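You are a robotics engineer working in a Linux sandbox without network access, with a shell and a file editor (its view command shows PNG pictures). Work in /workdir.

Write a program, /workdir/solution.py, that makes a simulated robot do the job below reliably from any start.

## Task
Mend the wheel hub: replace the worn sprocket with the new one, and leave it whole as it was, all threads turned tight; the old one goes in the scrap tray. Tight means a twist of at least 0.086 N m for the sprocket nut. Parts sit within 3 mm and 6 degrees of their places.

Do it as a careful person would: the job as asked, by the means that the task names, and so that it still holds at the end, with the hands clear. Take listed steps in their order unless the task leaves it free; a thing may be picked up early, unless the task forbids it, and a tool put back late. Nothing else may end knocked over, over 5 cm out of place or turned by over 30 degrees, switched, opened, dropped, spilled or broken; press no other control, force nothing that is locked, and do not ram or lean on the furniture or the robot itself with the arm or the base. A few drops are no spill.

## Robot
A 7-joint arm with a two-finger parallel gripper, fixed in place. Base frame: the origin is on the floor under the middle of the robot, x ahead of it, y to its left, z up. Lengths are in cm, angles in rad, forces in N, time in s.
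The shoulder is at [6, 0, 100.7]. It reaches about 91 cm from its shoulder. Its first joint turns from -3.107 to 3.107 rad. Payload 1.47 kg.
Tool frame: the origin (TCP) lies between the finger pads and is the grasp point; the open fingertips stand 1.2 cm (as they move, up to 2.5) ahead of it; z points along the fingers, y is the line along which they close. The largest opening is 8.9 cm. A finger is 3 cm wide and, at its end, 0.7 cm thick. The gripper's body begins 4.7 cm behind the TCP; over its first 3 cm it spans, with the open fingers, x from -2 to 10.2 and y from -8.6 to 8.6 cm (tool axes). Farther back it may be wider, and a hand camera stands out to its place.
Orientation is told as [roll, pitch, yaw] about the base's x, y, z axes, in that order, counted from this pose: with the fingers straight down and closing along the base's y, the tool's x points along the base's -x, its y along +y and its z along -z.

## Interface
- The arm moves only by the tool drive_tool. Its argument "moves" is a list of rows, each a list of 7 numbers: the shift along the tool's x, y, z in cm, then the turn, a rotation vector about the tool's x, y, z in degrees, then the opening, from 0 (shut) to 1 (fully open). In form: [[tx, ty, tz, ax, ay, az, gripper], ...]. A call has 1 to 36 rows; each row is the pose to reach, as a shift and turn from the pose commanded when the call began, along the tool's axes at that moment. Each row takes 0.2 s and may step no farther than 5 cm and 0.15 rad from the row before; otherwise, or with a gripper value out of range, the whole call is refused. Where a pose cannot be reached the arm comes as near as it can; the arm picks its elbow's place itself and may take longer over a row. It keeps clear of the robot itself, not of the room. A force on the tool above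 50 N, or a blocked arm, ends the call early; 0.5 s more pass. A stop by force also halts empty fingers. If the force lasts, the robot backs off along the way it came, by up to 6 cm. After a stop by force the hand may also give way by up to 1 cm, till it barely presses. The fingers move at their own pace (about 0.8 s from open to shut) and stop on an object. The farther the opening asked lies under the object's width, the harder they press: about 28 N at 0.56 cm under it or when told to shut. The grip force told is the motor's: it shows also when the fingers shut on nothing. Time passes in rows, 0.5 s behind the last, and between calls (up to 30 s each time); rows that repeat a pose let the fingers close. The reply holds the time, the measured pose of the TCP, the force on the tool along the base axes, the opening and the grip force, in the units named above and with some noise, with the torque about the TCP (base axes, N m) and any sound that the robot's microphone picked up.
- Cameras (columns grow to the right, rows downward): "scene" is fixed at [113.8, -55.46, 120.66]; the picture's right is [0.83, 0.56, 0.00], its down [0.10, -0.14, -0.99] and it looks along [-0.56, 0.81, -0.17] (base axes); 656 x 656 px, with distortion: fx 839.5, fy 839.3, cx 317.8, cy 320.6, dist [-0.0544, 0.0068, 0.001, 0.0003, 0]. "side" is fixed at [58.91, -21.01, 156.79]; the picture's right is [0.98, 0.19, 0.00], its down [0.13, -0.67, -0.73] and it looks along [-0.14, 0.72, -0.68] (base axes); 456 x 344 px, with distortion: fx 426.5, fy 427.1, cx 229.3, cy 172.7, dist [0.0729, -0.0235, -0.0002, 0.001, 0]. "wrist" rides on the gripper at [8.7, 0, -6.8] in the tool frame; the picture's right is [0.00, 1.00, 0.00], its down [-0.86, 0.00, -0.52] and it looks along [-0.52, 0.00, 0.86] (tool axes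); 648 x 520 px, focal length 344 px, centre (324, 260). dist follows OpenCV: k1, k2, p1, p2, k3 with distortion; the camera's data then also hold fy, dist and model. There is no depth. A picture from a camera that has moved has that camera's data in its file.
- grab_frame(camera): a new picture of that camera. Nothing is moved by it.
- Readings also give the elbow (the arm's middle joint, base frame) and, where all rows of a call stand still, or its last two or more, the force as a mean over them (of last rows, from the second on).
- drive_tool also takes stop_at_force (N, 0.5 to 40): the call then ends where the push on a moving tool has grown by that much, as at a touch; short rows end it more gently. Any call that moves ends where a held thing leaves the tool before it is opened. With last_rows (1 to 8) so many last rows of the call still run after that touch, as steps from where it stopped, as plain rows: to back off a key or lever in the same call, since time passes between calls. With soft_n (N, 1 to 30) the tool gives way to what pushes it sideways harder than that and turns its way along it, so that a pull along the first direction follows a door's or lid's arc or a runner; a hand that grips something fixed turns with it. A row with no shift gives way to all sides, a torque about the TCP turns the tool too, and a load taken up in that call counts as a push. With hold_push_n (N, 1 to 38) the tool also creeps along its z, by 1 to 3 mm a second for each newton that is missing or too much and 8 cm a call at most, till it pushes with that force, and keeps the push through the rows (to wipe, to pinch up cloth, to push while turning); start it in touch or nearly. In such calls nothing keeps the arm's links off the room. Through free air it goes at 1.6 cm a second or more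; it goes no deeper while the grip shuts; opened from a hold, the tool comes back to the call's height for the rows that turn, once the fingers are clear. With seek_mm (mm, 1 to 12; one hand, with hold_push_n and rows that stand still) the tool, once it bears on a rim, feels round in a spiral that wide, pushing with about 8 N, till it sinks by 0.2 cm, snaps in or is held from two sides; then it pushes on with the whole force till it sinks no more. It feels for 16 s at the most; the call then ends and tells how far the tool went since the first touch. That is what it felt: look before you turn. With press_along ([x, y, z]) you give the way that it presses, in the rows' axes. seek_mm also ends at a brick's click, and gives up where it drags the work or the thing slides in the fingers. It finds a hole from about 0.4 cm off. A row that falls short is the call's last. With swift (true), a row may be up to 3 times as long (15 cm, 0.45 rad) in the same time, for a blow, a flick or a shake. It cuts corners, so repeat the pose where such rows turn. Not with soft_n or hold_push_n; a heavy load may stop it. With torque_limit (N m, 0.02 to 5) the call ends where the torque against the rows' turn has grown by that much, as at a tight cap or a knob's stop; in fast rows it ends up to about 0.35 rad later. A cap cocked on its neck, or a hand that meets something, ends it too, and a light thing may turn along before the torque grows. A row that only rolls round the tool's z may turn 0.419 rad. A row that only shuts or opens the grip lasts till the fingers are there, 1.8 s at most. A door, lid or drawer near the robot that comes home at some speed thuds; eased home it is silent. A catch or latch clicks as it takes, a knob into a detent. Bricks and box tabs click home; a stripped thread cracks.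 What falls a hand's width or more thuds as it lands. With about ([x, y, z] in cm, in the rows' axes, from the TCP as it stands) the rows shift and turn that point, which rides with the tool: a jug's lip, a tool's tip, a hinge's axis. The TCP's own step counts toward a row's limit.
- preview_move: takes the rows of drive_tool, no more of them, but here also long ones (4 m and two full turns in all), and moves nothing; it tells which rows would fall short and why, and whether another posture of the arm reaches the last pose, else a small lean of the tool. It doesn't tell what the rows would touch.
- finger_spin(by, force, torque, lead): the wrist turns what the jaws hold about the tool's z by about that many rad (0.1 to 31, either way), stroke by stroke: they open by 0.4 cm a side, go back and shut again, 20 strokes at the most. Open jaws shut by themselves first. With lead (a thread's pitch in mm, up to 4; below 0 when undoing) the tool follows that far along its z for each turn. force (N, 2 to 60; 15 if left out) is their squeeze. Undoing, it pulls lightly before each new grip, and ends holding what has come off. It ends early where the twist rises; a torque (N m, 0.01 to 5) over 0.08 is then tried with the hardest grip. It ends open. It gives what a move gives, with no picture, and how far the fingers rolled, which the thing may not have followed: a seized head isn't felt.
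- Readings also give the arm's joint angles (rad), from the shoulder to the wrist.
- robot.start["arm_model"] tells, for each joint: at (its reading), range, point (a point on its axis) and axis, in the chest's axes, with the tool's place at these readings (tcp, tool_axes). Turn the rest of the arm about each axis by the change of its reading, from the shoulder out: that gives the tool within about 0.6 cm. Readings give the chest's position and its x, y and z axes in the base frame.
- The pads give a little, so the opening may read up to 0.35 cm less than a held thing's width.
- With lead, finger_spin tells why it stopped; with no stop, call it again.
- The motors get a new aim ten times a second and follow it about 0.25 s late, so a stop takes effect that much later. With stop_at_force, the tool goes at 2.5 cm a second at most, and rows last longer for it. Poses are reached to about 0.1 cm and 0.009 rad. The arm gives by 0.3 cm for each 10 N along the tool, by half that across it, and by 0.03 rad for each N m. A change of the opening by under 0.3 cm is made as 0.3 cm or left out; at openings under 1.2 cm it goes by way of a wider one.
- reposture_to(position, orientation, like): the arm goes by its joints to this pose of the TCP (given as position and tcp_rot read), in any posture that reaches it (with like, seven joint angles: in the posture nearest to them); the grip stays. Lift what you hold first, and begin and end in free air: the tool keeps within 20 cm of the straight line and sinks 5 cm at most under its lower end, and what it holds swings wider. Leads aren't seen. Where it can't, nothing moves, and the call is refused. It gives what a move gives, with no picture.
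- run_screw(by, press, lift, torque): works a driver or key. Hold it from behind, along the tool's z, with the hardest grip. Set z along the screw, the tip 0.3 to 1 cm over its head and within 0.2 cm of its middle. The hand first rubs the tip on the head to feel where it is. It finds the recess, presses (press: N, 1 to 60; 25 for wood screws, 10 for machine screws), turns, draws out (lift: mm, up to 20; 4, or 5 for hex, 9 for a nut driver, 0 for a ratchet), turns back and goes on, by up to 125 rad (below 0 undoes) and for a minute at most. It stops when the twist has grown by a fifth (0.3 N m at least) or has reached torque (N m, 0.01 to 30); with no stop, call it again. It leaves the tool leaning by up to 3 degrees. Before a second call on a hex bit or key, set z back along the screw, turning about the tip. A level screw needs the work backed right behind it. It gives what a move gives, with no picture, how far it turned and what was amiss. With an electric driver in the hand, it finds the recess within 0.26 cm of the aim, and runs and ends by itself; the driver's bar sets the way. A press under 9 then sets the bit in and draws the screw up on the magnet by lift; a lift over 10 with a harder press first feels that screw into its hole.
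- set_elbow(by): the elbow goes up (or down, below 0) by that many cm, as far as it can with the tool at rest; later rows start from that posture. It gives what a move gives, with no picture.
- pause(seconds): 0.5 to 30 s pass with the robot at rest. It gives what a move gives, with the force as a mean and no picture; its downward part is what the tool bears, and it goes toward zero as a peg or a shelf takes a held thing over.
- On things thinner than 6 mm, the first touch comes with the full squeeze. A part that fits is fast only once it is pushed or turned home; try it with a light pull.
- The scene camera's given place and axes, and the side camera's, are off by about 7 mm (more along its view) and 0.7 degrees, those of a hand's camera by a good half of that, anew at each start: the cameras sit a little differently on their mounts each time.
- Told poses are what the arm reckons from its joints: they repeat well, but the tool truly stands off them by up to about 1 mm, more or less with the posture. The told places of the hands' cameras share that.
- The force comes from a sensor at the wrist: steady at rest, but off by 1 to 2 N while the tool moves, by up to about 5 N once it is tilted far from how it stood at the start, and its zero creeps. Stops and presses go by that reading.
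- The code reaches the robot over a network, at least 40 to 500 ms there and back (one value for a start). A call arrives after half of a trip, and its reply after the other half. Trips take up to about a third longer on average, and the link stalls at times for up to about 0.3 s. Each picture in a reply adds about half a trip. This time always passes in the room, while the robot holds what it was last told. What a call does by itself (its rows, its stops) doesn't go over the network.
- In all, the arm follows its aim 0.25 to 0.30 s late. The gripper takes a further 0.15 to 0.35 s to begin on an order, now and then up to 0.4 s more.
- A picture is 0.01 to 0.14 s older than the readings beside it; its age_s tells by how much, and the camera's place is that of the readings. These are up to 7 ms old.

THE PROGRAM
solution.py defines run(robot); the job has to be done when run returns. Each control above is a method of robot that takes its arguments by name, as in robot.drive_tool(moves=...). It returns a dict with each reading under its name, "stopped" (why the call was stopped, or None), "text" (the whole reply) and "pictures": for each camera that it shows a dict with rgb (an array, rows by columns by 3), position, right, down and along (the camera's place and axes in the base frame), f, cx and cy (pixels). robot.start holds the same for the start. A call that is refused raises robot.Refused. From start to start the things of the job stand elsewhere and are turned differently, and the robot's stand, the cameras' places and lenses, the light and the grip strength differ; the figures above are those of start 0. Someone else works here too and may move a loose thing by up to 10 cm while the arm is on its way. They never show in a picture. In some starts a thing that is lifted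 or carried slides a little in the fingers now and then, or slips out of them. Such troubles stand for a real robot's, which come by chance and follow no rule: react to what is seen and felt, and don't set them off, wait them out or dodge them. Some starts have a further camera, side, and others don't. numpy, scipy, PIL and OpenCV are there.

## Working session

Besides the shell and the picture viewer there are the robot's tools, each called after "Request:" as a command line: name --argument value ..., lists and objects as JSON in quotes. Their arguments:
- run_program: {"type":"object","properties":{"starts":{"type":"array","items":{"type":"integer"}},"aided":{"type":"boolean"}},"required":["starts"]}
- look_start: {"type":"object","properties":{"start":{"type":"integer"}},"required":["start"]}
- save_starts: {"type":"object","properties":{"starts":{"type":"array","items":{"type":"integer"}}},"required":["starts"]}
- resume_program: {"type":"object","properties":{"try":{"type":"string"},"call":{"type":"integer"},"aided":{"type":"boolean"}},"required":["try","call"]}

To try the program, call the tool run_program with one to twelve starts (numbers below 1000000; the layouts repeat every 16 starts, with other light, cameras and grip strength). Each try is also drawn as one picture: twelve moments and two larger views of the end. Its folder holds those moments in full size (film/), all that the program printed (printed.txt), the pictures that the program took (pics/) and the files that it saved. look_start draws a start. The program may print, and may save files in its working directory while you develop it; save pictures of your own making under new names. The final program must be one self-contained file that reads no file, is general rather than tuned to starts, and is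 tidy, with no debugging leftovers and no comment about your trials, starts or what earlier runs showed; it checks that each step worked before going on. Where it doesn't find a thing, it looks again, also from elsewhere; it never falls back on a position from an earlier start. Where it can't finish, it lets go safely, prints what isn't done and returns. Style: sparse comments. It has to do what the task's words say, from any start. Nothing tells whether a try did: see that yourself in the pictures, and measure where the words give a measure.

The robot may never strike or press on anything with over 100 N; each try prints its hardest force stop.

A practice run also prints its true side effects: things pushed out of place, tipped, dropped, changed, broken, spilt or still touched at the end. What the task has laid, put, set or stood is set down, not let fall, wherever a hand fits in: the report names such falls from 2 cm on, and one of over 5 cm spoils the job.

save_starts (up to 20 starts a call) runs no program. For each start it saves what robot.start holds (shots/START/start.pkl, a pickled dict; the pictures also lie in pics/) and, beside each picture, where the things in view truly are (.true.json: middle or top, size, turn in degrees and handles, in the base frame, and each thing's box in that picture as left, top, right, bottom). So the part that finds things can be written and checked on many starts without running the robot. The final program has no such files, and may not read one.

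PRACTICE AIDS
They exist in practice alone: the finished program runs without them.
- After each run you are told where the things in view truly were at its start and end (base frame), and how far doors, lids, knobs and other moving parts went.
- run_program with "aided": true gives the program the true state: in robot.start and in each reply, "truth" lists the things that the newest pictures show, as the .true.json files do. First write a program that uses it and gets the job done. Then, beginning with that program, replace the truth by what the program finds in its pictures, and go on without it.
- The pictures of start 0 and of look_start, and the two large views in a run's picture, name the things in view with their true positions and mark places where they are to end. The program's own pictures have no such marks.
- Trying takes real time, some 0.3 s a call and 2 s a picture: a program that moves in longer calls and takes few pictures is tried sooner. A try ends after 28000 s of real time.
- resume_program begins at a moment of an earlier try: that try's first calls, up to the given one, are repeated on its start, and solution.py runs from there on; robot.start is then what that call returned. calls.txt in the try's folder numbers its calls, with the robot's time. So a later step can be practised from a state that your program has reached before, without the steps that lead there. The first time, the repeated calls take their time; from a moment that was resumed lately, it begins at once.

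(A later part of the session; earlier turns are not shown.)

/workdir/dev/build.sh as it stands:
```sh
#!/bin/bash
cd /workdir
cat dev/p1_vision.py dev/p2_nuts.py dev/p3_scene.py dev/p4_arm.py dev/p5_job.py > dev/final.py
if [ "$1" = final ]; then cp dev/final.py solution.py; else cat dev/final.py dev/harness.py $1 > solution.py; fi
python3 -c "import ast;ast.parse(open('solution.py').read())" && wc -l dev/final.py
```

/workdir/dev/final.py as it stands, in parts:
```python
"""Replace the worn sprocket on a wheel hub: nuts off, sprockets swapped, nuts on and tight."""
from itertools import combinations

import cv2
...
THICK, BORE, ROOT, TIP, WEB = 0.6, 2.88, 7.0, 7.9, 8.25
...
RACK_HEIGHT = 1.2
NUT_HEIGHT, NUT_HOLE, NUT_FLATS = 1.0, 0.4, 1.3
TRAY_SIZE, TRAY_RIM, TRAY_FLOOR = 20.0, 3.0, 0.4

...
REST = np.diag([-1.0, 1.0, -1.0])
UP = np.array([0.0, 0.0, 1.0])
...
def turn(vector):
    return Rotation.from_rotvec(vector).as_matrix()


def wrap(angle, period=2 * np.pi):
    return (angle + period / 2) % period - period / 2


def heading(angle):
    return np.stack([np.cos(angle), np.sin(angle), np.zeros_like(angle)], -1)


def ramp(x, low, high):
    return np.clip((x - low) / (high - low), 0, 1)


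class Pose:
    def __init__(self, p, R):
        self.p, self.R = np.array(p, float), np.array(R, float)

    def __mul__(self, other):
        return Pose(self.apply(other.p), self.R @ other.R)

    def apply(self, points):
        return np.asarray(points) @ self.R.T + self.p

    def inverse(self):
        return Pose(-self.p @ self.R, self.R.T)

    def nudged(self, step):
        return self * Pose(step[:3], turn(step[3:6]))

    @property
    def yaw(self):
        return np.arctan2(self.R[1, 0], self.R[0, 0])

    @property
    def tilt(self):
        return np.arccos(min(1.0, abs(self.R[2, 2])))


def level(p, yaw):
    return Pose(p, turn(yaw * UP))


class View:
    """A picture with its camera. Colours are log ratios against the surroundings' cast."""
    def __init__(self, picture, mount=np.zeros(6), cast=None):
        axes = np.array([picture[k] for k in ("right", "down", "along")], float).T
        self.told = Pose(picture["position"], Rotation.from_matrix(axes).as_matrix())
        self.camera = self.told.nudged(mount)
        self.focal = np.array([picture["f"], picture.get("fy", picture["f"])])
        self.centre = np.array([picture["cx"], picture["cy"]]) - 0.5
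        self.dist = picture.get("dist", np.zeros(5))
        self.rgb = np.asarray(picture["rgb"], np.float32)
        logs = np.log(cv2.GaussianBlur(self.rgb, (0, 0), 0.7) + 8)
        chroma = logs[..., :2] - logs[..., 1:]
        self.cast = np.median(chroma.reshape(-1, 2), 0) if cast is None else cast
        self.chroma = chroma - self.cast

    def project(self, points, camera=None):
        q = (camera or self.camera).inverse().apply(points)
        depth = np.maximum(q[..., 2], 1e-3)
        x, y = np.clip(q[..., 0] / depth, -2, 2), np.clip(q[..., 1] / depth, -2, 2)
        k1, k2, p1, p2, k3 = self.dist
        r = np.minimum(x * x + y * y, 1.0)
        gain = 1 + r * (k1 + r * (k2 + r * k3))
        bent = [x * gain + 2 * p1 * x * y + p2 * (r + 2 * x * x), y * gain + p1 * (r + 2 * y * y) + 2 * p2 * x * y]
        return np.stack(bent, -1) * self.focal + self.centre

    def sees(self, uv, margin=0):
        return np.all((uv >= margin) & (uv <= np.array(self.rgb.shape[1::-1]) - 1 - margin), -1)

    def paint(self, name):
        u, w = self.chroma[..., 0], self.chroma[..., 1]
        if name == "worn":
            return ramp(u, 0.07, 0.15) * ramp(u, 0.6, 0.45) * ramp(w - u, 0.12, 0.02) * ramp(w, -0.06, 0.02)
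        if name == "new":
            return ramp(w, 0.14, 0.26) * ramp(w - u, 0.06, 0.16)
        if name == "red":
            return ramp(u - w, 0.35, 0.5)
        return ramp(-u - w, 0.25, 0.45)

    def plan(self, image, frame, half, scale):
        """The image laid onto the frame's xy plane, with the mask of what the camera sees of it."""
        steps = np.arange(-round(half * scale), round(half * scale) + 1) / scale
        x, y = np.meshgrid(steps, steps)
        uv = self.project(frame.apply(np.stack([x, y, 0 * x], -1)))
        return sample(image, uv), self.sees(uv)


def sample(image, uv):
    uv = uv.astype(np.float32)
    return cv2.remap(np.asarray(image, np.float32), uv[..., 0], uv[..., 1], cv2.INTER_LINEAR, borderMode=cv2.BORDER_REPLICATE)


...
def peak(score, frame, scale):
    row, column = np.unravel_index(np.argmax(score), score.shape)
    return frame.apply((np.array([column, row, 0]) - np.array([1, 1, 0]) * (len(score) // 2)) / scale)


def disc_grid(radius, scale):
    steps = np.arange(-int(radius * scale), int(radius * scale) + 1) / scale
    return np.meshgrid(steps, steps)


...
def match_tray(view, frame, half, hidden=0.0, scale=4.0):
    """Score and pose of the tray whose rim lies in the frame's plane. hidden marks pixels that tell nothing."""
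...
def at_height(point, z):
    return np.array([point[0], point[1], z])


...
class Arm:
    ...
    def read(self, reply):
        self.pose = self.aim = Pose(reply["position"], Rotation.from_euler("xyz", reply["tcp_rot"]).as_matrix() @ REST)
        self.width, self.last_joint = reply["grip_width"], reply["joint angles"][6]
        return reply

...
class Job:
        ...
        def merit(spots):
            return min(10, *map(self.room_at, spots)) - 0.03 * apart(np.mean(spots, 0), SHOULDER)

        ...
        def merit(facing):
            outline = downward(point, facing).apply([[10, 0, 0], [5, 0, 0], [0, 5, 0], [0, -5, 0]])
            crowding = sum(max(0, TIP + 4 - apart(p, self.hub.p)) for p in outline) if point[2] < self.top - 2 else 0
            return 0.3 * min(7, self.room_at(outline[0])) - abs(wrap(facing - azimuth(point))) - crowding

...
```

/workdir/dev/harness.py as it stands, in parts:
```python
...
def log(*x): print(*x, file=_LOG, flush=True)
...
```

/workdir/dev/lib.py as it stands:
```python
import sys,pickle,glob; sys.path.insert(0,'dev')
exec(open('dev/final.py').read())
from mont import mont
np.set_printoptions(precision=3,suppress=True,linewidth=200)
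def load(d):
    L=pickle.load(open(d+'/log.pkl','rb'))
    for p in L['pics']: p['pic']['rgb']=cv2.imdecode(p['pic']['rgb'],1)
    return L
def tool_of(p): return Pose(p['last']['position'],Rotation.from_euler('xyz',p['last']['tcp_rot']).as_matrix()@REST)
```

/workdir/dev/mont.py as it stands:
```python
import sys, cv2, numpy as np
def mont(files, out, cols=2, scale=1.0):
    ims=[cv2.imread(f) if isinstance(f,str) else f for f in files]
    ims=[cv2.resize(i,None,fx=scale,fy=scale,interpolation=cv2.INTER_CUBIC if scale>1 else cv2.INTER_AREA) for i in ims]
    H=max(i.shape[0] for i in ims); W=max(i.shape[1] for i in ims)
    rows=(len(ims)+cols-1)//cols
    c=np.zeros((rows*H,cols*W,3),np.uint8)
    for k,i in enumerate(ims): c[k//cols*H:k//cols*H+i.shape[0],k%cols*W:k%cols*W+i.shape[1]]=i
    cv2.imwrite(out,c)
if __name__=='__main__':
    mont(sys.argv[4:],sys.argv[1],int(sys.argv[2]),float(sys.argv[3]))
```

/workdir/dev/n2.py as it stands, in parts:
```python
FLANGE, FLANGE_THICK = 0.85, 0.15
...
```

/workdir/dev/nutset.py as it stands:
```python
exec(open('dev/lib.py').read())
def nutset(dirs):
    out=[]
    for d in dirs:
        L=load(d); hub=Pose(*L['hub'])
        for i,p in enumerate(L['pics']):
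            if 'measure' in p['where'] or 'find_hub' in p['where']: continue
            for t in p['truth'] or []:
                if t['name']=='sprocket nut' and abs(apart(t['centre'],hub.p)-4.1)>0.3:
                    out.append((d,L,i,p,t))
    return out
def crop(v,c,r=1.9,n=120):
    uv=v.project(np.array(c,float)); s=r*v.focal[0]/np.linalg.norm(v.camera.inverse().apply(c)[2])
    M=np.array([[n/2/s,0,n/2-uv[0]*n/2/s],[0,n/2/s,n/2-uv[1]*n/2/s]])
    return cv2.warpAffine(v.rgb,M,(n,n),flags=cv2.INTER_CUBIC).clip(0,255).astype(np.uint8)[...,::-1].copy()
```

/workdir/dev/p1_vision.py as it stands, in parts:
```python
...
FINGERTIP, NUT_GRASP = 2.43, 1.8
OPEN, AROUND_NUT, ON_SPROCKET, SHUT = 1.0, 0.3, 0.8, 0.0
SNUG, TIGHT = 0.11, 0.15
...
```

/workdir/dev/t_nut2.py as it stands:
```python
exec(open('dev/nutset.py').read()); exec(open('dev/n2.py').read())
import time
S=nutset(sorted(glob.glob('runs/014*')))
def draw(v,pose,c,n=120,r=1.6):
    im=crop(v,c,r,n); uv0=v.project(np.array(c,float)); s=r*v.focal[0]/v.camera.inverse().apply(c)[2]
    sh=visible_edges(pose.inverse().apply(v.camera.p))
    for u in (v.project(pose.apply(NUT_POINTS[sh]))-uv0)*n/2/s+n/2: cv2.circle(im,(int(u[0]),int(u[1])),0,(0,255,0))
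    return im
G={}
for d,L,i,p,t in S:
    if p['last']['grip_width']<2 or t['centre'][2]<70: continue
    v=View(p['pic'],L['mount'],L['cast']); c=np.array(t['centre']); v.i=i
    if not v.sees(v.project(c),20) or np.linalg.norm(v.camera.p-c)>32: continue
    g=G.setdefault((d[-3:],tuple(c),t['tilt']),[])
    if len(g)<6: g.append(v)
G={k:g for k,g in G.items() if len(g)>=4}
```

View /workdir/pics/a.png

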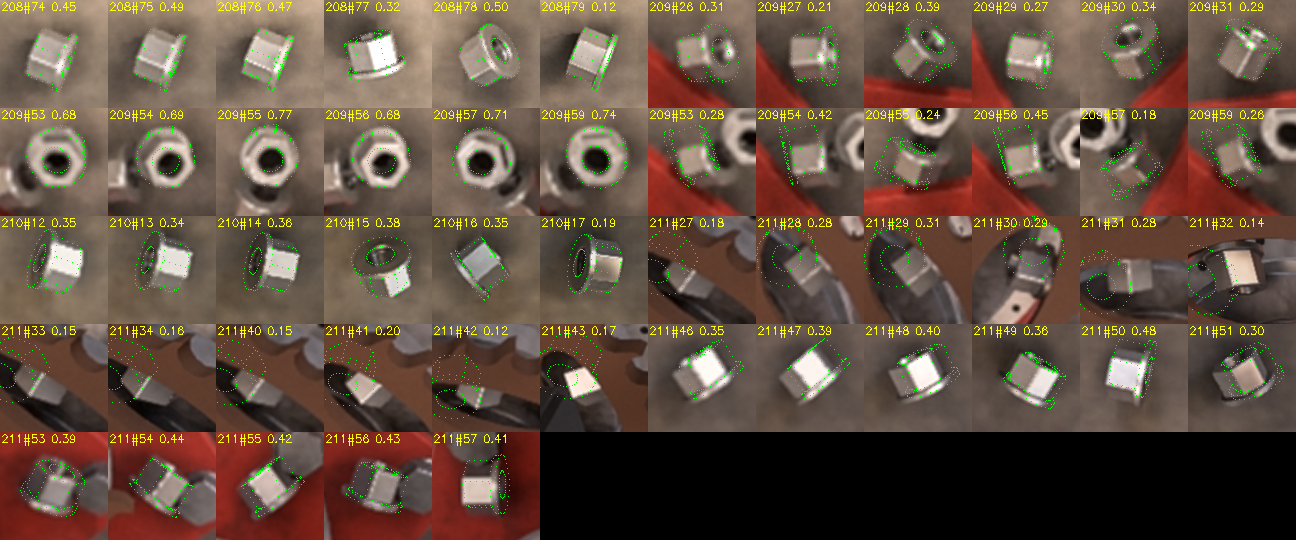

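```bash
cd /workdir; cat > dev/p2_nuts.py <<'E'


def nut_model():
    """Points on a nut's edges with short strokes along them. Its frame lies in its middle, the flange below, a flat on x."""
    t = (np.arange(30) + 0.5) * np.pi / 15 - np.pi / 6
    ring, flat = heading(t), heading(t - wrap(t, np.pi / 3))
    hexagon = ring * NUT_FLATS / 2 / np.sum(ring * flat, 1, keepdims=True)
    top, neck = NUT_HEIGHT / 2, FLANGE_THICK - NUT_HEIGHT / 2
    loops = [(hexagon, flat, top), (hexagon, flat, neck), (FLANGE * ring, ring, neck), (FLANGE * ring, ring, -top),
             (NUT_HOLE * ring, ring, top), (NUT_HOLE * ring, ring, -top)]
    points = [loop + z * UP for loop, _, z in loops]
    strokes = [np.cross(UP, normal) * np.linalg.norm(loop[1] - loop[0]) for loop, normal, _ in loops]
    for z in np.linspace(neck, top, 11)[1::2]:
        points.append(NUT_FLATS / np.sqrt(3) * heading(np.pi / 6 + np.arange(6) * np.pi / 3) + z * UP)
        strokes.append(np.tile((top - neck) / 5 * UP, (6, 1)))
    return np.vstack(points), np.vstack(strokes)


NUT_POINTS, NUT_STROKES = nut_model()
STANDING = [turn(yaw * UP) for yaw in np.arange(4) * np.pi / 12]
RESTING = STANDING + [R @ REST for R in STANDING] + [turn(yaw * UP) @ turn([0, 1.8, 0]) for yaw in np.arange(24) * np.pi / 12]


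def visible_edges(eye):
    x, y, z = np.moveaxis(NUT_POINTS[:, None] + np.outer(np.arange(0.1, 2, 0.1), eye / np.linalg.norm(eye)), 2, 0)
    in_hexagon = np.maximum(np.abs(x), np.abs(x) / 2 + np.abs(y) * np.sqrt(0.75)) < NUT_FLATS / 2 - 0.01
    in_flange = (np.hypot(x, y) < FLANGE - 0.01) & (z < FLANGE_THICK - NUT_HEIGHT / 2 - 0.01)
    return ~np.any((np.abs(z) < NUT_HEIGHT / 2 - 0.01) & (in_hexagon | in_flange), 1)


def nut_scores(view, pose, shifts):
    """How well the picture's edges follow those of a nut at the pose, for each shift of it."""
    shown = visible_edges(pose.inverse().apply(view.camera.p))
    uv = view.project(pose.apply(NUT_POINTS[shown]))
    strokes = (view.project(pose.apply(NUT_POINTS[shown] + NUT_STROKES[shown])) - uv) @ [1, 1j]
    wanted = strokes ** 2 / (np.abs(strokes) + 1e-9) / (np.abs(strokes).sum() + 1e-9)
    middles = view.project(pose.p + shifts)
    edges = sample(view.edges, (middles - view.project(pose.p))[:, None] + uv)
    return (edges[..., 0] @ wanted.real + edges[..., 1] @ wanted.imag) * view.sees(middles, 8)


def lattice(half, step, depths=(0,), ray=UP):
    x, y = disc_grid(half + 1e-6, 1 / step)
    return np.vstack([np.c_[x.ravel(), y.ravel(), 0 * x.ravel()] + depth * ray / ray[2] for depth in depths])


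def match_nut(views, point, half, turns=RESTING, depth=0.0):
    """Best score and pose of a nut whose middle is up to half beside the point, and up to depth along the first view's ray."""
    def best(pose, shifts):
        scores = np.mean([nut_scores(view, pose, shifts) for view in views], 0)
        return float(scores.max()), Pose(pose.p + shifts[np.argmax(scores)], pose.R)

    def polish(pose):
        for step in (0.08, 0.05, 0.03, 0.015):
            shifts = lattice(step, step, (-step, 0, step) if depth else (0,))
            score, pose = max((best(Pose(pose.p, turn(a * step * UP) @ pose.R), shifts) for a in (0, -1.2, 1.2)), key=merit)
        return score, pose

    shifts = lattice(half, 0.1, np.arange(-depth, depth + 0.01, 0.25), views[0].camera.p - point)
    rough = sorted((best(Pose(point, R), shifts) for R in turns), key=merit)
    return max((polish(pose) for _, pose in rough[-8:]), key=merit)


def new_specks(view, before, frame, half, scale=8.0):
    """Places in the frame's plane where the view has grey detail that an earlier view from the same spot lacks."""
    detail, seen = view.plan(np.linalg.norm(view.edges, axis=2) * cv2.dilate(view.paint("grey"), np.ones((3, 3))), frame, half, scale)
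    known, seen_before = before.plan(cv2.dilate(np.linalg.norm(before.edges, axis=2), np.ones((3, 3))), frame, half, scale)
    news = cv2.GaussianBlur(np.maximum(detail - 1.3 * known, 0) * seen * seen_before, (0, 0), 0.5 * scale)
    specks = []
    while news.max() > 0.06 and len(specks) < 25:
        specks.append((float(news.max()), peak(news, frame, scale)))
        row, column = np.unravel_index(np.argmax(news), news.shape)
        cv2.circle(news, (int(column), int(row)), int(1.5 * scale), 0, -1)
    return specks
E
cp dev/final.py dev/final_old.py
python3 - <<'E'
s=open('/workdir/dev/p1_vision.py').read()
s=s.replace("from itertools import combinations\n","from functools import cached_property\nfrom itertools import combinations, product\n")
s=s.replace("NUT_HEIGHT, NUT_HOLE, NUT_FLATS = 1.0, 0.4, 1.3\n","NUT_HEIGHT, NUT_HOLE, NUT_FLATS, FLANGE, FLANGE_THICK = 1.0, 0.4, 1.3, 0.85, 0.15\n")
s=s.replace('''class Pose:
''','''def merit(match):
    return match[0]


class Pose:
''')
s=s.replace('''        if name == "red":
            return ramp(u - w, 0.35, 0.5)
''','''        if name == "grey":
            return ramp(np.maximum(u, w), 0.12, 0.05) * ramp(-u - w, 0.45, 0.25)
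''')
s=s.replace('''    def project(self, points, camera=None):''','''    @cached_property
    def edges(self):
        """For each pixel the edge's direction as a doubled angle, of length 0 to 1 by its contrast."""
        logs = cv2.GaussianBlur(np.log(self.rgb + 12), (0, 0), 0.5)
        grey = logs.mean(2, keepdims=True)
        layers = np.dstack([grey, 2 * cv2.GaussianBlur(logs - grey, (0, 0), 0.8)])
        dx, dy = cv2.Sobel(layers, -1, 1, 0) / 8, cv2.Sobel(layers, -1, 0, 1) / 8
        xx, yy, xy = (cv2.GaussianBlur(np.sum(a * b, 2), (0, 0), 0.6) for a, b in ((dx, dx), (dy, dy), (dx, dy)))
        return cv2.GaussianBlur(np.dstack([yy - xx, -2 * xy]) / (xx + yy + 0.03 ** 2)[..., None], (0, 0), 0.8)

    def project(self, points, camera=None):''')
open('/workdir/dev/p1_vision.py','w').write(s)
E
dev/build.sh
sed -i "s/; exec(open('dev\/n2.py').read())//" dev/t_nut2.py
cat > /tmp/v.py <<'E'
exec(open('dev/nutset.py').read())
for d in sorted(glob.glob('runs/014*')):
    L=load(d); hub=Pose(*L['hub']); fr=level(at_height(hub.p,hub.p[2]-9.1),0)
    refs=[]
    for i,p in enumerate(L['pics']):
        if p['where']!='look_at/look' or p['last']['position'][2]<99: continue
        v=View(p['pic'],L['mount'],L['cast'])
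        r=[x for x in refs if np.linalg.norm(x[0].camera.p-v.camera.p)<0.8]
        if not r: refs.append((v,p['truth'])); continue
        sp=new_specks(v,r[0][0],fr,40)
        old=[t['centre'] for t in r[0][1] if 'nut' in t['name']]
        nuts=[t for t in p['truth'] if 'nut' in t['name'] and not any(np.linalg.norm(np.subtract(t['centre'],o))<0.3 for o in old)]
        out=[]
        for s,q in sp[:6]:
            m=[t for t in nuts if np.linalg.norm(v.project(np.array(t['centre']))-v.project(q))<12]
            out.append(f"{s:.2f}"+(f"[t{m[0]['tilt']}]" if m else ''))
        print(d[-3:],i,len(nuts),len(sp),' '.join(out))
E
python3 /tmp/v.py
```

```text
1003 dev/final.py
208 26 1 25 0.58 0.30[t0] 0.19 0.18 0.18 0.17
208 33 1 8 0.10 0.10[t0] 0.10 0.09 0.08 0.08
208 40 1 7 0.53[t0] 0.18 0.14 0.13 0.10 0.08
208 47 1 15 0.69[t0] 0.47[t0] 0.17 0.16[t0] 0.16 0.13
208 54 1 5 0.41[t0] 0.16 0.12 0.08 0.07
208 61 1 5 0.10 0.08 0.08 0.08 0.07
208 68 1 25 0.20 0.20 0.19 0.19 0.18 0.18
208 74 2 6 0.28[t0] 0.15 0.11 0.07 0.06 0.06
208 81 2 5 0.36[t0] 0.17 0.13 0.10 0.08[t0]
209 26 1 1 0.11[t103]
209 32 2 7 0.46[t180] 0.26 0.15 0.15[t103] 0.11 0.11
209 39 1 3 0.13 0.11[t103] 0.09
209 46 2 6 0.39[t0] 0.18[t103] 0.15 0.12 0.07 0.06
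209 53 2 5 0.32[t14] 0.19[t103] 0.14 0.10 0.08
209 59 2 6 0.34[t14] 0.23[t103] 0.17 0.16 0.12 0.10
211 27 2 7 0.45[t0] 0.25[t0] 0.20 0.17 0.10 0.10
211 33 3 25 0.46[t0] 0.33[t0] 0.27 0.19 0.19 0.18
211 40 3 13 0.49[t180] 0.47[t0] 0.27 0.22[t0] 0.20 0.16
211 46 4 18 0.49[t180] 0.47[t0] 0.29[t103] 0.20 0.19 0.19
211 53 4 15 0.49[t180] 0.46[t0] 0.26 0.21[t0] 0.21 0.15
```

```bash
cd /workdir; cat > /tmp/v.py <<'E'
exec(open('dev/nutset.py').read())
ims=[]
for d,i in (('208',74),('208',68),('209',26)):
    L=load('runs/014_start'+d); p=L['pics'][i]
    v=View(p['pic'],L['mount'],L['cast'])
    for q in L['pics']:
        if q['where']=='look_at/look' and np.linalg.norm(q['pic']['position']-p['pic']['position'])<0.8: break
    b=View(q['pic'],L['mount'],L['cast']); print(v.camera.p-b.camera.p)
    e=np.linalg.norm(v.edges,axis=2); g=v.paint('grey')
    ims+=[v.rgb[...,::-1].astype(np.uint8),np.dstack([np.linalg.norm(b.edges,axis=2)*255,e*255,e*255]).astype(np.uint8),np.dstack([g*255]*3).astype(np.uint8)]
mont(ims,'pics/a.png',3,0.75)
E
python3 /tmp/v.py
```

```text
[ 0.059  0.03  -0.029]
[-0.089  0.09   0.07 ]
[ 0.042  0.03  -0.03 ]
```

View /workdir/pics/a.png

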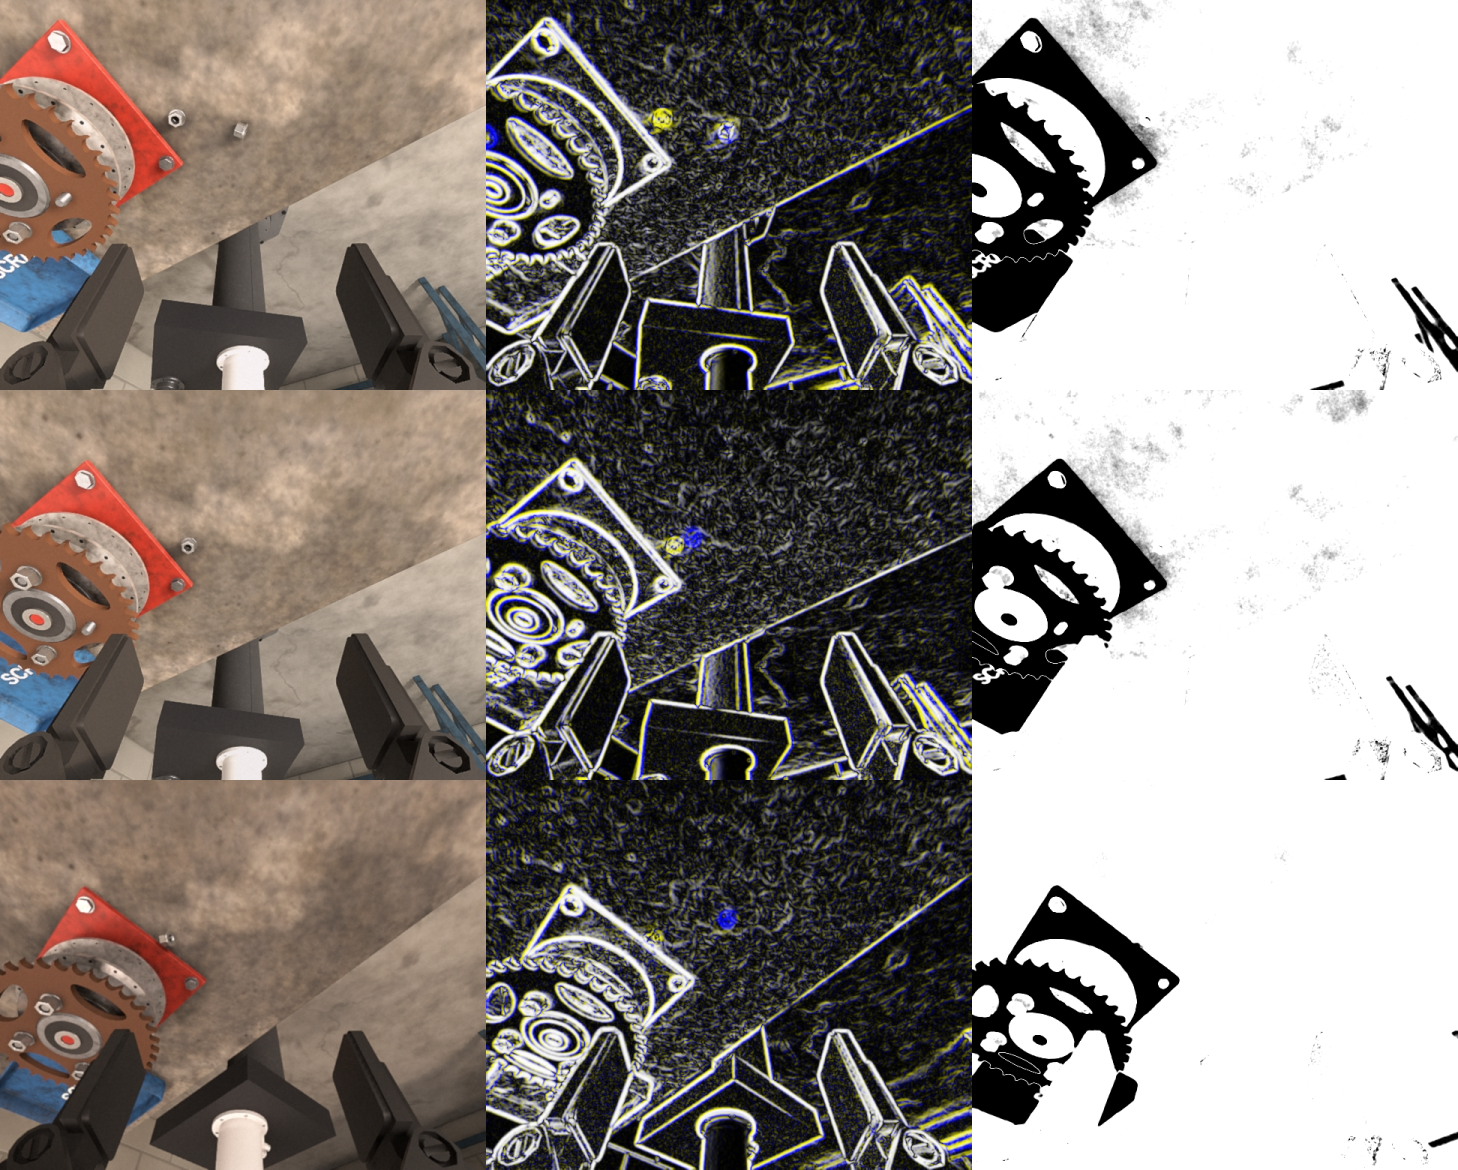

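```bash
cd /workdir; python3 - <<'E'
s=open('/workdir/dev/p2_nuts.py').read()
a=s.index("def new_specks")
s=s[:a]+'''def new_specks(view, before, frame, half, scale=10.0):
    """Places in the frame's plane where the view has grey detail that an earlier view from the same spot lacks."""
    (now, seen), (then, seen_then) = (v.plan(np.log(cv2.GaussianBlur(v.rgb, (0, 0), 0.7) + 12), frame, half, scale) for v in (view, before))
    now -= cv2.GaussianBlur(np.clip(now - then, -0.2, 0.2), (0, 0), 2 * scale)
    leeway = np.ones((3, 3))
    change = np.maximum(now - cv2.dilate(then, leeway), cv2.erode(then, leeway) - now).max(2)
    detail = view.paint("grey") * ramp(np.linalg.norm(view.edges, axis=2), 0.1, 0.4)
    detail[int(FINGERS_SHOW * len(detail)):] = 0
    news = ramp(change, 0.04, 0.2) * view.plan(detail, frame, half, scale)[0] * seen * seen_then
    news = cv2.GaussianBlur(news, (0, 0), 0.5 * scale) - cv2.GaussianBlur(news, (0, 0), 1.5 * scale)
    specks = []
    while news.max() > 0.05 and len(specks) < 30:
        specks.append((float(news.max()), peak(news, frame, scale)))
        row, column = np.unravel_index(np.argmax(news), news.shape)
        cv2.circle(news, (int(column), int(row)), int(1.5 * scale), 0, -1)
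    return specks
'''
open('/workdir/dev/p2_nuts.py','w').write(s)
s=open('/workdir/dev/p1_vision.py').read()
s=s.replace("OPEN, AROUND_NUT","FINGERS_SHOW = 0.6\nOPEN, AROUND_NUT",1)
open('/workdir/dev/p1_vision.py','w').write(s)
E
dev/build.sh
cat > /tmp/v.py <<'E'
exec(open('dev/nutset.py').read())
for d in sorted(glob.glob('runs/014*')):
    L=load(d); hub=Pose(*L['hub']); fr=level(at_height(hub.p,hub.p[2]-9.1),0)
    refs=[]
    for i,p in enumerate(L['pics']):
        if p['where']!='look_at/look' or p['last']['position'][2]<99: continue
        v=View(p['pic'],L['mount'],L['cast'])
        r=[x for x in refs if np.linalg.norm(x[0].camera.p-v.camera.p)<0.8]
        if not r: refs.append((v,p['truth'])); continue
        sp=new_specks(v,r[0][0],fr,40)
        old=[t['centre'] for t in r[0][1] if 'nut' in t['name']]
        nuts=[t for t in p['truth'] if 'nut' in t['name'] and not any(np.linalg.norm(np.subtract(t['centre'],o))<0.3 for o in old)]
        out=[]
        for s,q in sp[:8]:
            m=[t for t in nuts if np.linalg.norm(v.project(np.array(t['centre']))-v.project(q))<12]
            g=[o for o in old if np.linalg.norm(v.project(np.array(o))-v.project(q))<18]
            out.append(f"{s:.2f}"+(f"[t{m[0]['tilt']}]" if m else 'g' if g else ''))
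        print(d[-3:],i,len(nuts),len(sp),' '.join(out))
E
python3 /tmp/v.py
```

```text
1009 dev/final.py
208 26 1 6 0.57[t0] 0.31[t0] 0.30 0.24 0.09 0.08g
208 33 1 3 0.37[t0] 0.21g 0.07
208 40 1 5 0.52 0.30 0.13 0.12 0.07g
208 47 1 5 0.57[t0] 0.36[t0] 0.20 0.12 0.07
208 54 1 5 0.51[t0] 0.32 0.21 0.11 0.06g
208 61 1 2 0.27[t0] 0.11g
208 68 1 3 0.49[t0] 0.25 0.07g
208 74 2 3 0.51[t0] 0.24[t103] 0.18
208 81 2 6 0.44[t0] 0.43[t0] 0.38g 0.26 0.21 0.06g
209 26 1 4 0.41[t103] 0.10 0.09g 0.07g
209 32 2 7 0.57[t180] 0.41[t103] 0.39g 0.16 0.14 0.10g 0.09
209 39 1 5 0.41[t103] 0.37g 0.30g 0.07g 0.07g
209 46 2 7 0.56[t0] 0.43[t103] 0.40g 0.08 0.07g 0.05g 0.05
209 53 2 7 0.47[t14] 0.37g 0.31 0.26[t103] 0.10g 0.08g 0.05
209 59 2 10 0.49[t14] 0.39g 0.37[t103] 0.18g 0.14 0.10 0.08 0.06g
211 27 2 11 0.56[t78] 0.49[t0] 0.41 0.40g 0.24 0.13 0.12g 0.09
211 33 3 13 0.55[t77] 0.53[t0] 0.53[t0] 0.42 0.39g 0.23 0.14 0.10
211 40 3 15 0.57[t77] 0.51[t180] 0.50[t0] 0.40g 0.36 0.33 0.23 0.13
211 46 4 13 0.56[t77] 0.55[t180] 0.53[t0] 0.51[t103] 0.46 0.40g 0.22 0.17
211 53 4 15 0.57[t77] 0.51[t180] 0.51[t0] 0.47[t100] 0.40g 0.37 0.34 0.22
```

```bash
cd /workdir; cat > /tmp/v.py <<'E'
exec(open('dev/t_nut2.py').read())
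rng=np.random.default_rng(0)
for (d,c,tilt),vs in G.items():
    c=np.array(c); t0=time.time(); V=vs[2:5]
    ray=V[0].camera.p-c; g=c+ray/ray[2]*rng.uniform(-.8,.8)+np.r_[rng.uniform(-.4,.4,2),0]
    s,pose=match_nut(V,g,0.7,depth=1.25)
    so,_=match_nut(V,g,0.7,[R for R in RESTING if R[:,2]@pose.R[:,2]<0.8],depth=1.25)
    if tilt or rng.random()<0.3: print(d,tilt,f"{s:.2f} other {so:.2f}",pose.p-c,f"{np.degrees(np.arccos(pose.R[2,2])):.0f} {np.degrees(np.arctan2(pose.R[1,2],pose.R[0,2])):.0f} {time.time()-t0:.1f}s")
print('false')
for d,i in (('211',(55,56,57)),('209',(29,30,31)),('208',(29,30,31))):
    L=load('runs/014_start'+d); hub=Pose(*L['hub']); V=[View(L['pics'][j]['pic'],L['mount'],L['cast']) for j in i]
    for name,r,z in (('stud',4.1,0.6),('bolt',10.3,-8.6),('tooth',7.6,0),('bench',14,-9.3)):
        out=[]
        for k in range(4):
            g=hub.apply(r*heading(np.pi/4+k*np.pi/2)+z*UP)
            if all(v.sees(v.project(g),20) for v in V):
                s,pose=match_nut(V,g,0.7,depth=1.25); out.append(f"{s:.2f}/t{np.degrees(np.arccos(pose.R[2,2])):.0f}")
        print(d,name,out)
E
python3 /tmp/v.py
```

```text
208 0 0.73 other 0.56 [-0.155  0.05  -0.016] 0 0 1.1s
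208 0 0.72 other 0.59 [-0.174  0.05   0.005] 0 0 1.1s
208 0 0.74 other 0.57 [-0.149  0.041 -0.008] 0 0 1.1s
208 103 0.51 other 0.36 [-0.15   0.045 -0.038] 103 84 1.1s
209 0 0.69 other 0.52 [-0.054 -0.139 -0.024] 0 0 1.1s
209 103 0.43 other 0.36 [-0.008  0.856 -0.992] 103 -94 1.1s
209 180 0.78 other 0.53 [-0.11  -0.104  0.023] 180 0 1.2s
209 180 0.77 other 0.50 [-0.031 -0.144  0.039] 180 0 1.1s
209 14 0.74 other 0.70 [ 0.013 -0.082 -0.587] 180 0 1.1s
209 103 0.41 other 0.35 [-0.188  0.336 -0.248] 103 -100 1.1s
210 103 0.40 other 0.31 [ 0.105 -0.134 -0.035] 103 -147 1.2s
211 0 0.67 other 0.43 [0.162 0.109 0.005] 0 0 1.2s
211 78 0.36 other 0.32 [-0.121 -0.011  0.131] 103 -44 1.1s
211 77 0.25 other 0.22 [-0.04   0.552 -0.061] 103 -34 1.2s
211 180 0.83 other 0.63 [0.171 0.123 0.141] 180 0 1.2s
211 103 0.43 other 0.38 [ 0.248 -0.186 -0.142] 103 36 1.1s
211 100 0.45 other 0.41 [-0.041 -0.029 -0.083] 103 -27 1.1s
false
211 stud ['0.36/t103', '0.26/t103', '0.31/t103', '0.29/t103']
211 bolt ['0.17/t103', '0.32/t103', '0.65/t180', '0.44/t180']
211 tooth ['0.19/t103', '0.18/t103', '0.22/t103']
211 bench ['0.18/t103', '0.08/t103']
209 stud ['0.33/t0', '0.30/t103', '0.72/t0']
209 bolt ['0.24/t103', '0.21/t103', '0.65/t180', '0.68/t180']
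209 tooth ['0.21/t0', '0.17/t103', '0.20/t103']
209 bench ['0.19/t103', '0.06/t103', '0.12/t180']
208 stud ['0.74/t0', '0.31/t103', '0.81/t0']
208 bolt ['0.35/t103', '0.48/t180']
208 tooth ['0.19/t103', '0.21/t103', '0.35/t103']
208 bench ['0.21/t0', '0.15/t103']
```

```bash
cd /workdir; cat > /tmp/w.py <<'E'
exec(open('dev/final_old.py').read()); old=match_nuts
exec(open('dev/nutset.py').read())
R={}
for d in sorted(glob.glob('runs/013*')):
    L=load(d); hub=Pose(*L['hub'])
    for i,p in enumerate(L['pics']):
        w=p['where']
        if not ('nut_below' in w or 'start_nut' in w): continue
        v=View(p['pic'],L['mount'],L['cast']); tool=tool_of(p); held=p['last']['grip_width']<2
        if held: g=tool.apply([0,0,1.78]); 
        else: g=at_height(tool.p,hub.p[2]+1 if 'straddle' in w else hub.p[2]-8.8)
        o=old(v,level(g,0),0.8,least=0.3)
        s,pose=match_nut([v],g-0.5*UP,0.8)
        if not o: print(d[-3:],i,w,'none',f"{s:.2f}"); continue
        R.setdefault((w.split('/')[-3:][0]+w.split('/')[-2],held),[]).append([o[0][0],s,pose.R[2,2],*(tool.R.T@(pose.p+0.5*UP-o[0][1]))[:2],np.degrees(wrap(pose.yaw-o[0][2],np.pi/3))])
for k,r in R.items():
    r=np.array(r); print(k,len(r),'min',r[:,:3].min(0),'mean',r.mean(0),'std',r[:,3:].std(0),'max',np.abs(r[:,3:]).max(0))
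E
python3 /tmp/w.py
```

```text
204 49 f/pick_nut/nut_below/look none 0.25
207 45 f/pick_nut/nut_below/look none 0.31
('straddlenut_below', False) 28 min [0.667 0.687 1.   ] mean [ 0.728  0.775  1.    -0.006 -0.004  0.141] std [0.01  0.009 1.471] max [0.026 0.022 3.88 ]
('set_nut_downnut_below', False) 18 min [0.581 0.594 1.   ] mean [ 0.705  0.649  1.    -0.01  -0.014 -0.662] std [0.011 0.008 1.374] max [0.034 0.028 2.951]
('pick_nutnut_below', False) 16 min [0.609 0.606 1.   ] mean [ 0.723  0.67   1.    -0.012 -0.02   0.221] std [0.012 0.007 2.335] max [0.035 0.031 4.086]
('pick_nutnut_below', True) 16 min [0.504 0.522 1.   ] mean [ 0.662  0.6    1.     0.006  0.01  -0.466] std [0.009 0.016 1.896] max [0.024 0.043 3.697]
('fstart_nut', True) 22 min [0.681 0.548 1.   ] mean [ 0.815  0.64   1.     0.001 -0.007 -0.457] std [0.008 0.008 1.627] max [0.021 0.023 3.493]
```

```bash
cd /workdir; for r in 205 206 207; do grep -h "== pick_nut\|start_nut/lower\|run_down/spin.*STOP\|^wall" runs/013_start$r/log.txt | sed -e 's/ r=.*STOP/ STOP/; s/parking.*//' | cut -c1-150 | head -9; done; grep -h "STOP" runs/013_start205/log.txt | grep spin | sed -e 's/.*fingers rolled/rolled/' | cut -c1-230 | sort | uniq -c | head -12
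cat > /tmp/v.py <<'E'
exec(open('dev/lib.py').read())
for d in sorted(glob.glob('runs/013*')):
    L=load(d); hub=Pose(*L['hub'])
    for i,p in enumerate(L['pics']):
        if not p['where'].endswith('lay_in_tray/look'): continue
        v=View(p['pic'],L['mount'],L['cast']); tool=tool_of(p)
        T=[t for t in p['truth'] if t['name']=='scrap tray' and 'centre' in t] or [t for q in L['pics'] for t in q['truth'] if t['name']=='scrap tray' and 'centre' in t]
        c=np.array(T[0]['centre'])+1.5*UP
        hidden=np.zeros(v.rgb.shape[:2],np.float32)
        cv2.fillPoly(hidden,[v.project(tool.apply((TIP+0.4)*heading(np.arange(40)*np.pi/20)+0.7*UP)).astype(np.int32)],1)
        hidden[int(0.6*len(hidden)):]=1
        s,q=match_tray(v,level(c,0),12,hidden); print(d[-3:],f"{s:.2f}",q.p-c,np.degrees(q.yaw),T[0]['yaw'])
E
python3 /tmp/v.py
```

```text
     == pick_nut (0) -> [-0.087  0.021  1.751]
 187 start_nut/lower/shift/move t=1002.3 p=[61.89, 29.93, 93.29] STOP stopped in row 7: TOUCH
 194 start_nut/lower/shift/move t=1013.2 p=[61.9, 29.92, 93.33] STOP stopped in row 8: TOUCH
 199 fit_nut/f/run_down/spin t=1166.7 p=[61.85, 29.87, 92.51] STOP the twist at the wrist rose to the torque asked for
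     == pick_nut (2) -> [-0.015  0.027  1.791]
 221 start_nut/lower/shift/move t=1201.0 p=[61.88, 21.67, 93.36] STOP stopped in row 8: TOUCH
 230 start_nut/lower/shift/move t=1214.1 p=[61.89, 21.72, 93.36] STOP stopped in row 7: TOUCH
 235 fit_nut/f/run_down/spin t=1367.9 p=[61.87, 21.69, 92.61] STOP the twist at the wrist rose to the torque asked for
     == pick_nut (1) -> [-0.078 -0.007  1.751]
     == pick_nut (0) -> [-0.05   0.032  1.733]
 179 start_nut/lower/shift/move t=947.2 p=[49.89, -12.57, 93.36] STOP stopped in row 7: TOUCH
 184 fit_nut/f/run_down/spin t=1098.0 p=[49.89, -12.68, 92.5] STOP the twist at the wrist rose to the torque asked for
     == pick_nut (2) -> [-0.039  0.054  1.712]
 203 start_nut/lower/shift/move t=1126.0 p=[44.12, -18.38, 93.34] STOP stopped in row 7: TOUCH
 208 fit_nut/f/run_down/spin t=1277.2 p=[44.08, -18.35, 92.49] STOP the twist at the wrist rose to the torque asked for
     == pick_nut (1) -> [0.004 0.03  1.762]
     == pick_nut (1) -> [-0.006  0.052  1.793]
 247 start_nut/lower/shift/move t=1336.6 p=[44.08, -12.62, 93.37] STOP stopped in row 7: TOUCH
     == pick_nut (0) -> [-0.044 -0.012  1.787]
 175 start_nut/lower/shift/move t=975.8 p=[28.38, 49.96, 93.38] STOP stopped in row 7: TOUCH
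 180 fit_nut/f/run_down/spin t=1126.2 p=[28.39, 49.93, 92.69] STOP the twist at the wrist rose to the torque asked for
     == pick_nut (2) -> [-0.051 -0.012  1.757]
 199 start_nut/lower/shift/move t=1155.6 p=[22.57, 44.17, 93.35] STOP stopped in row 7: TOUCH
 203 fit_nut/f/run_down/spin t=1299.5 p=[22.59, 44.12, 92.58] STOP the twist at the wrist rose to the torque asked for
     == pick_nut (1) -> [-0.056  0.006  1.738]
 228 start_nut/lower/shift/move t=1336.7 p=[22.54, 50.0, 93.36] STOP stopped in row 7: TOUCH
 233 fit_nut/f/run_down/spin t=1487.3 p=[22.55, 49.91, 92.59] STOP the twist at the wrist rose to the torque asked for
      3 rolled': -6.283}  STOP it has come off its thread and is still held
      1 rolled': -6.458}  STOP it has come off its thread and is still held
      4 rolled': 0.017}  STOP the twist at the wrist rose to the torque asked for
      4 rolled': 2.321}  STOP the twist at the wrist rose to the torque asked for
204 0.20 [0.25 0.25 0.  ] 42.0 -45.0
205 0.15 [1. 0. 0.] -39.0 -45.0
206 0.16 [ 0.5 -0.5  0. ] 6.000000000000001 -90.0
207 0.22 [-0.25  0.25  0.  ] -3.0000000000000004 0.0
```

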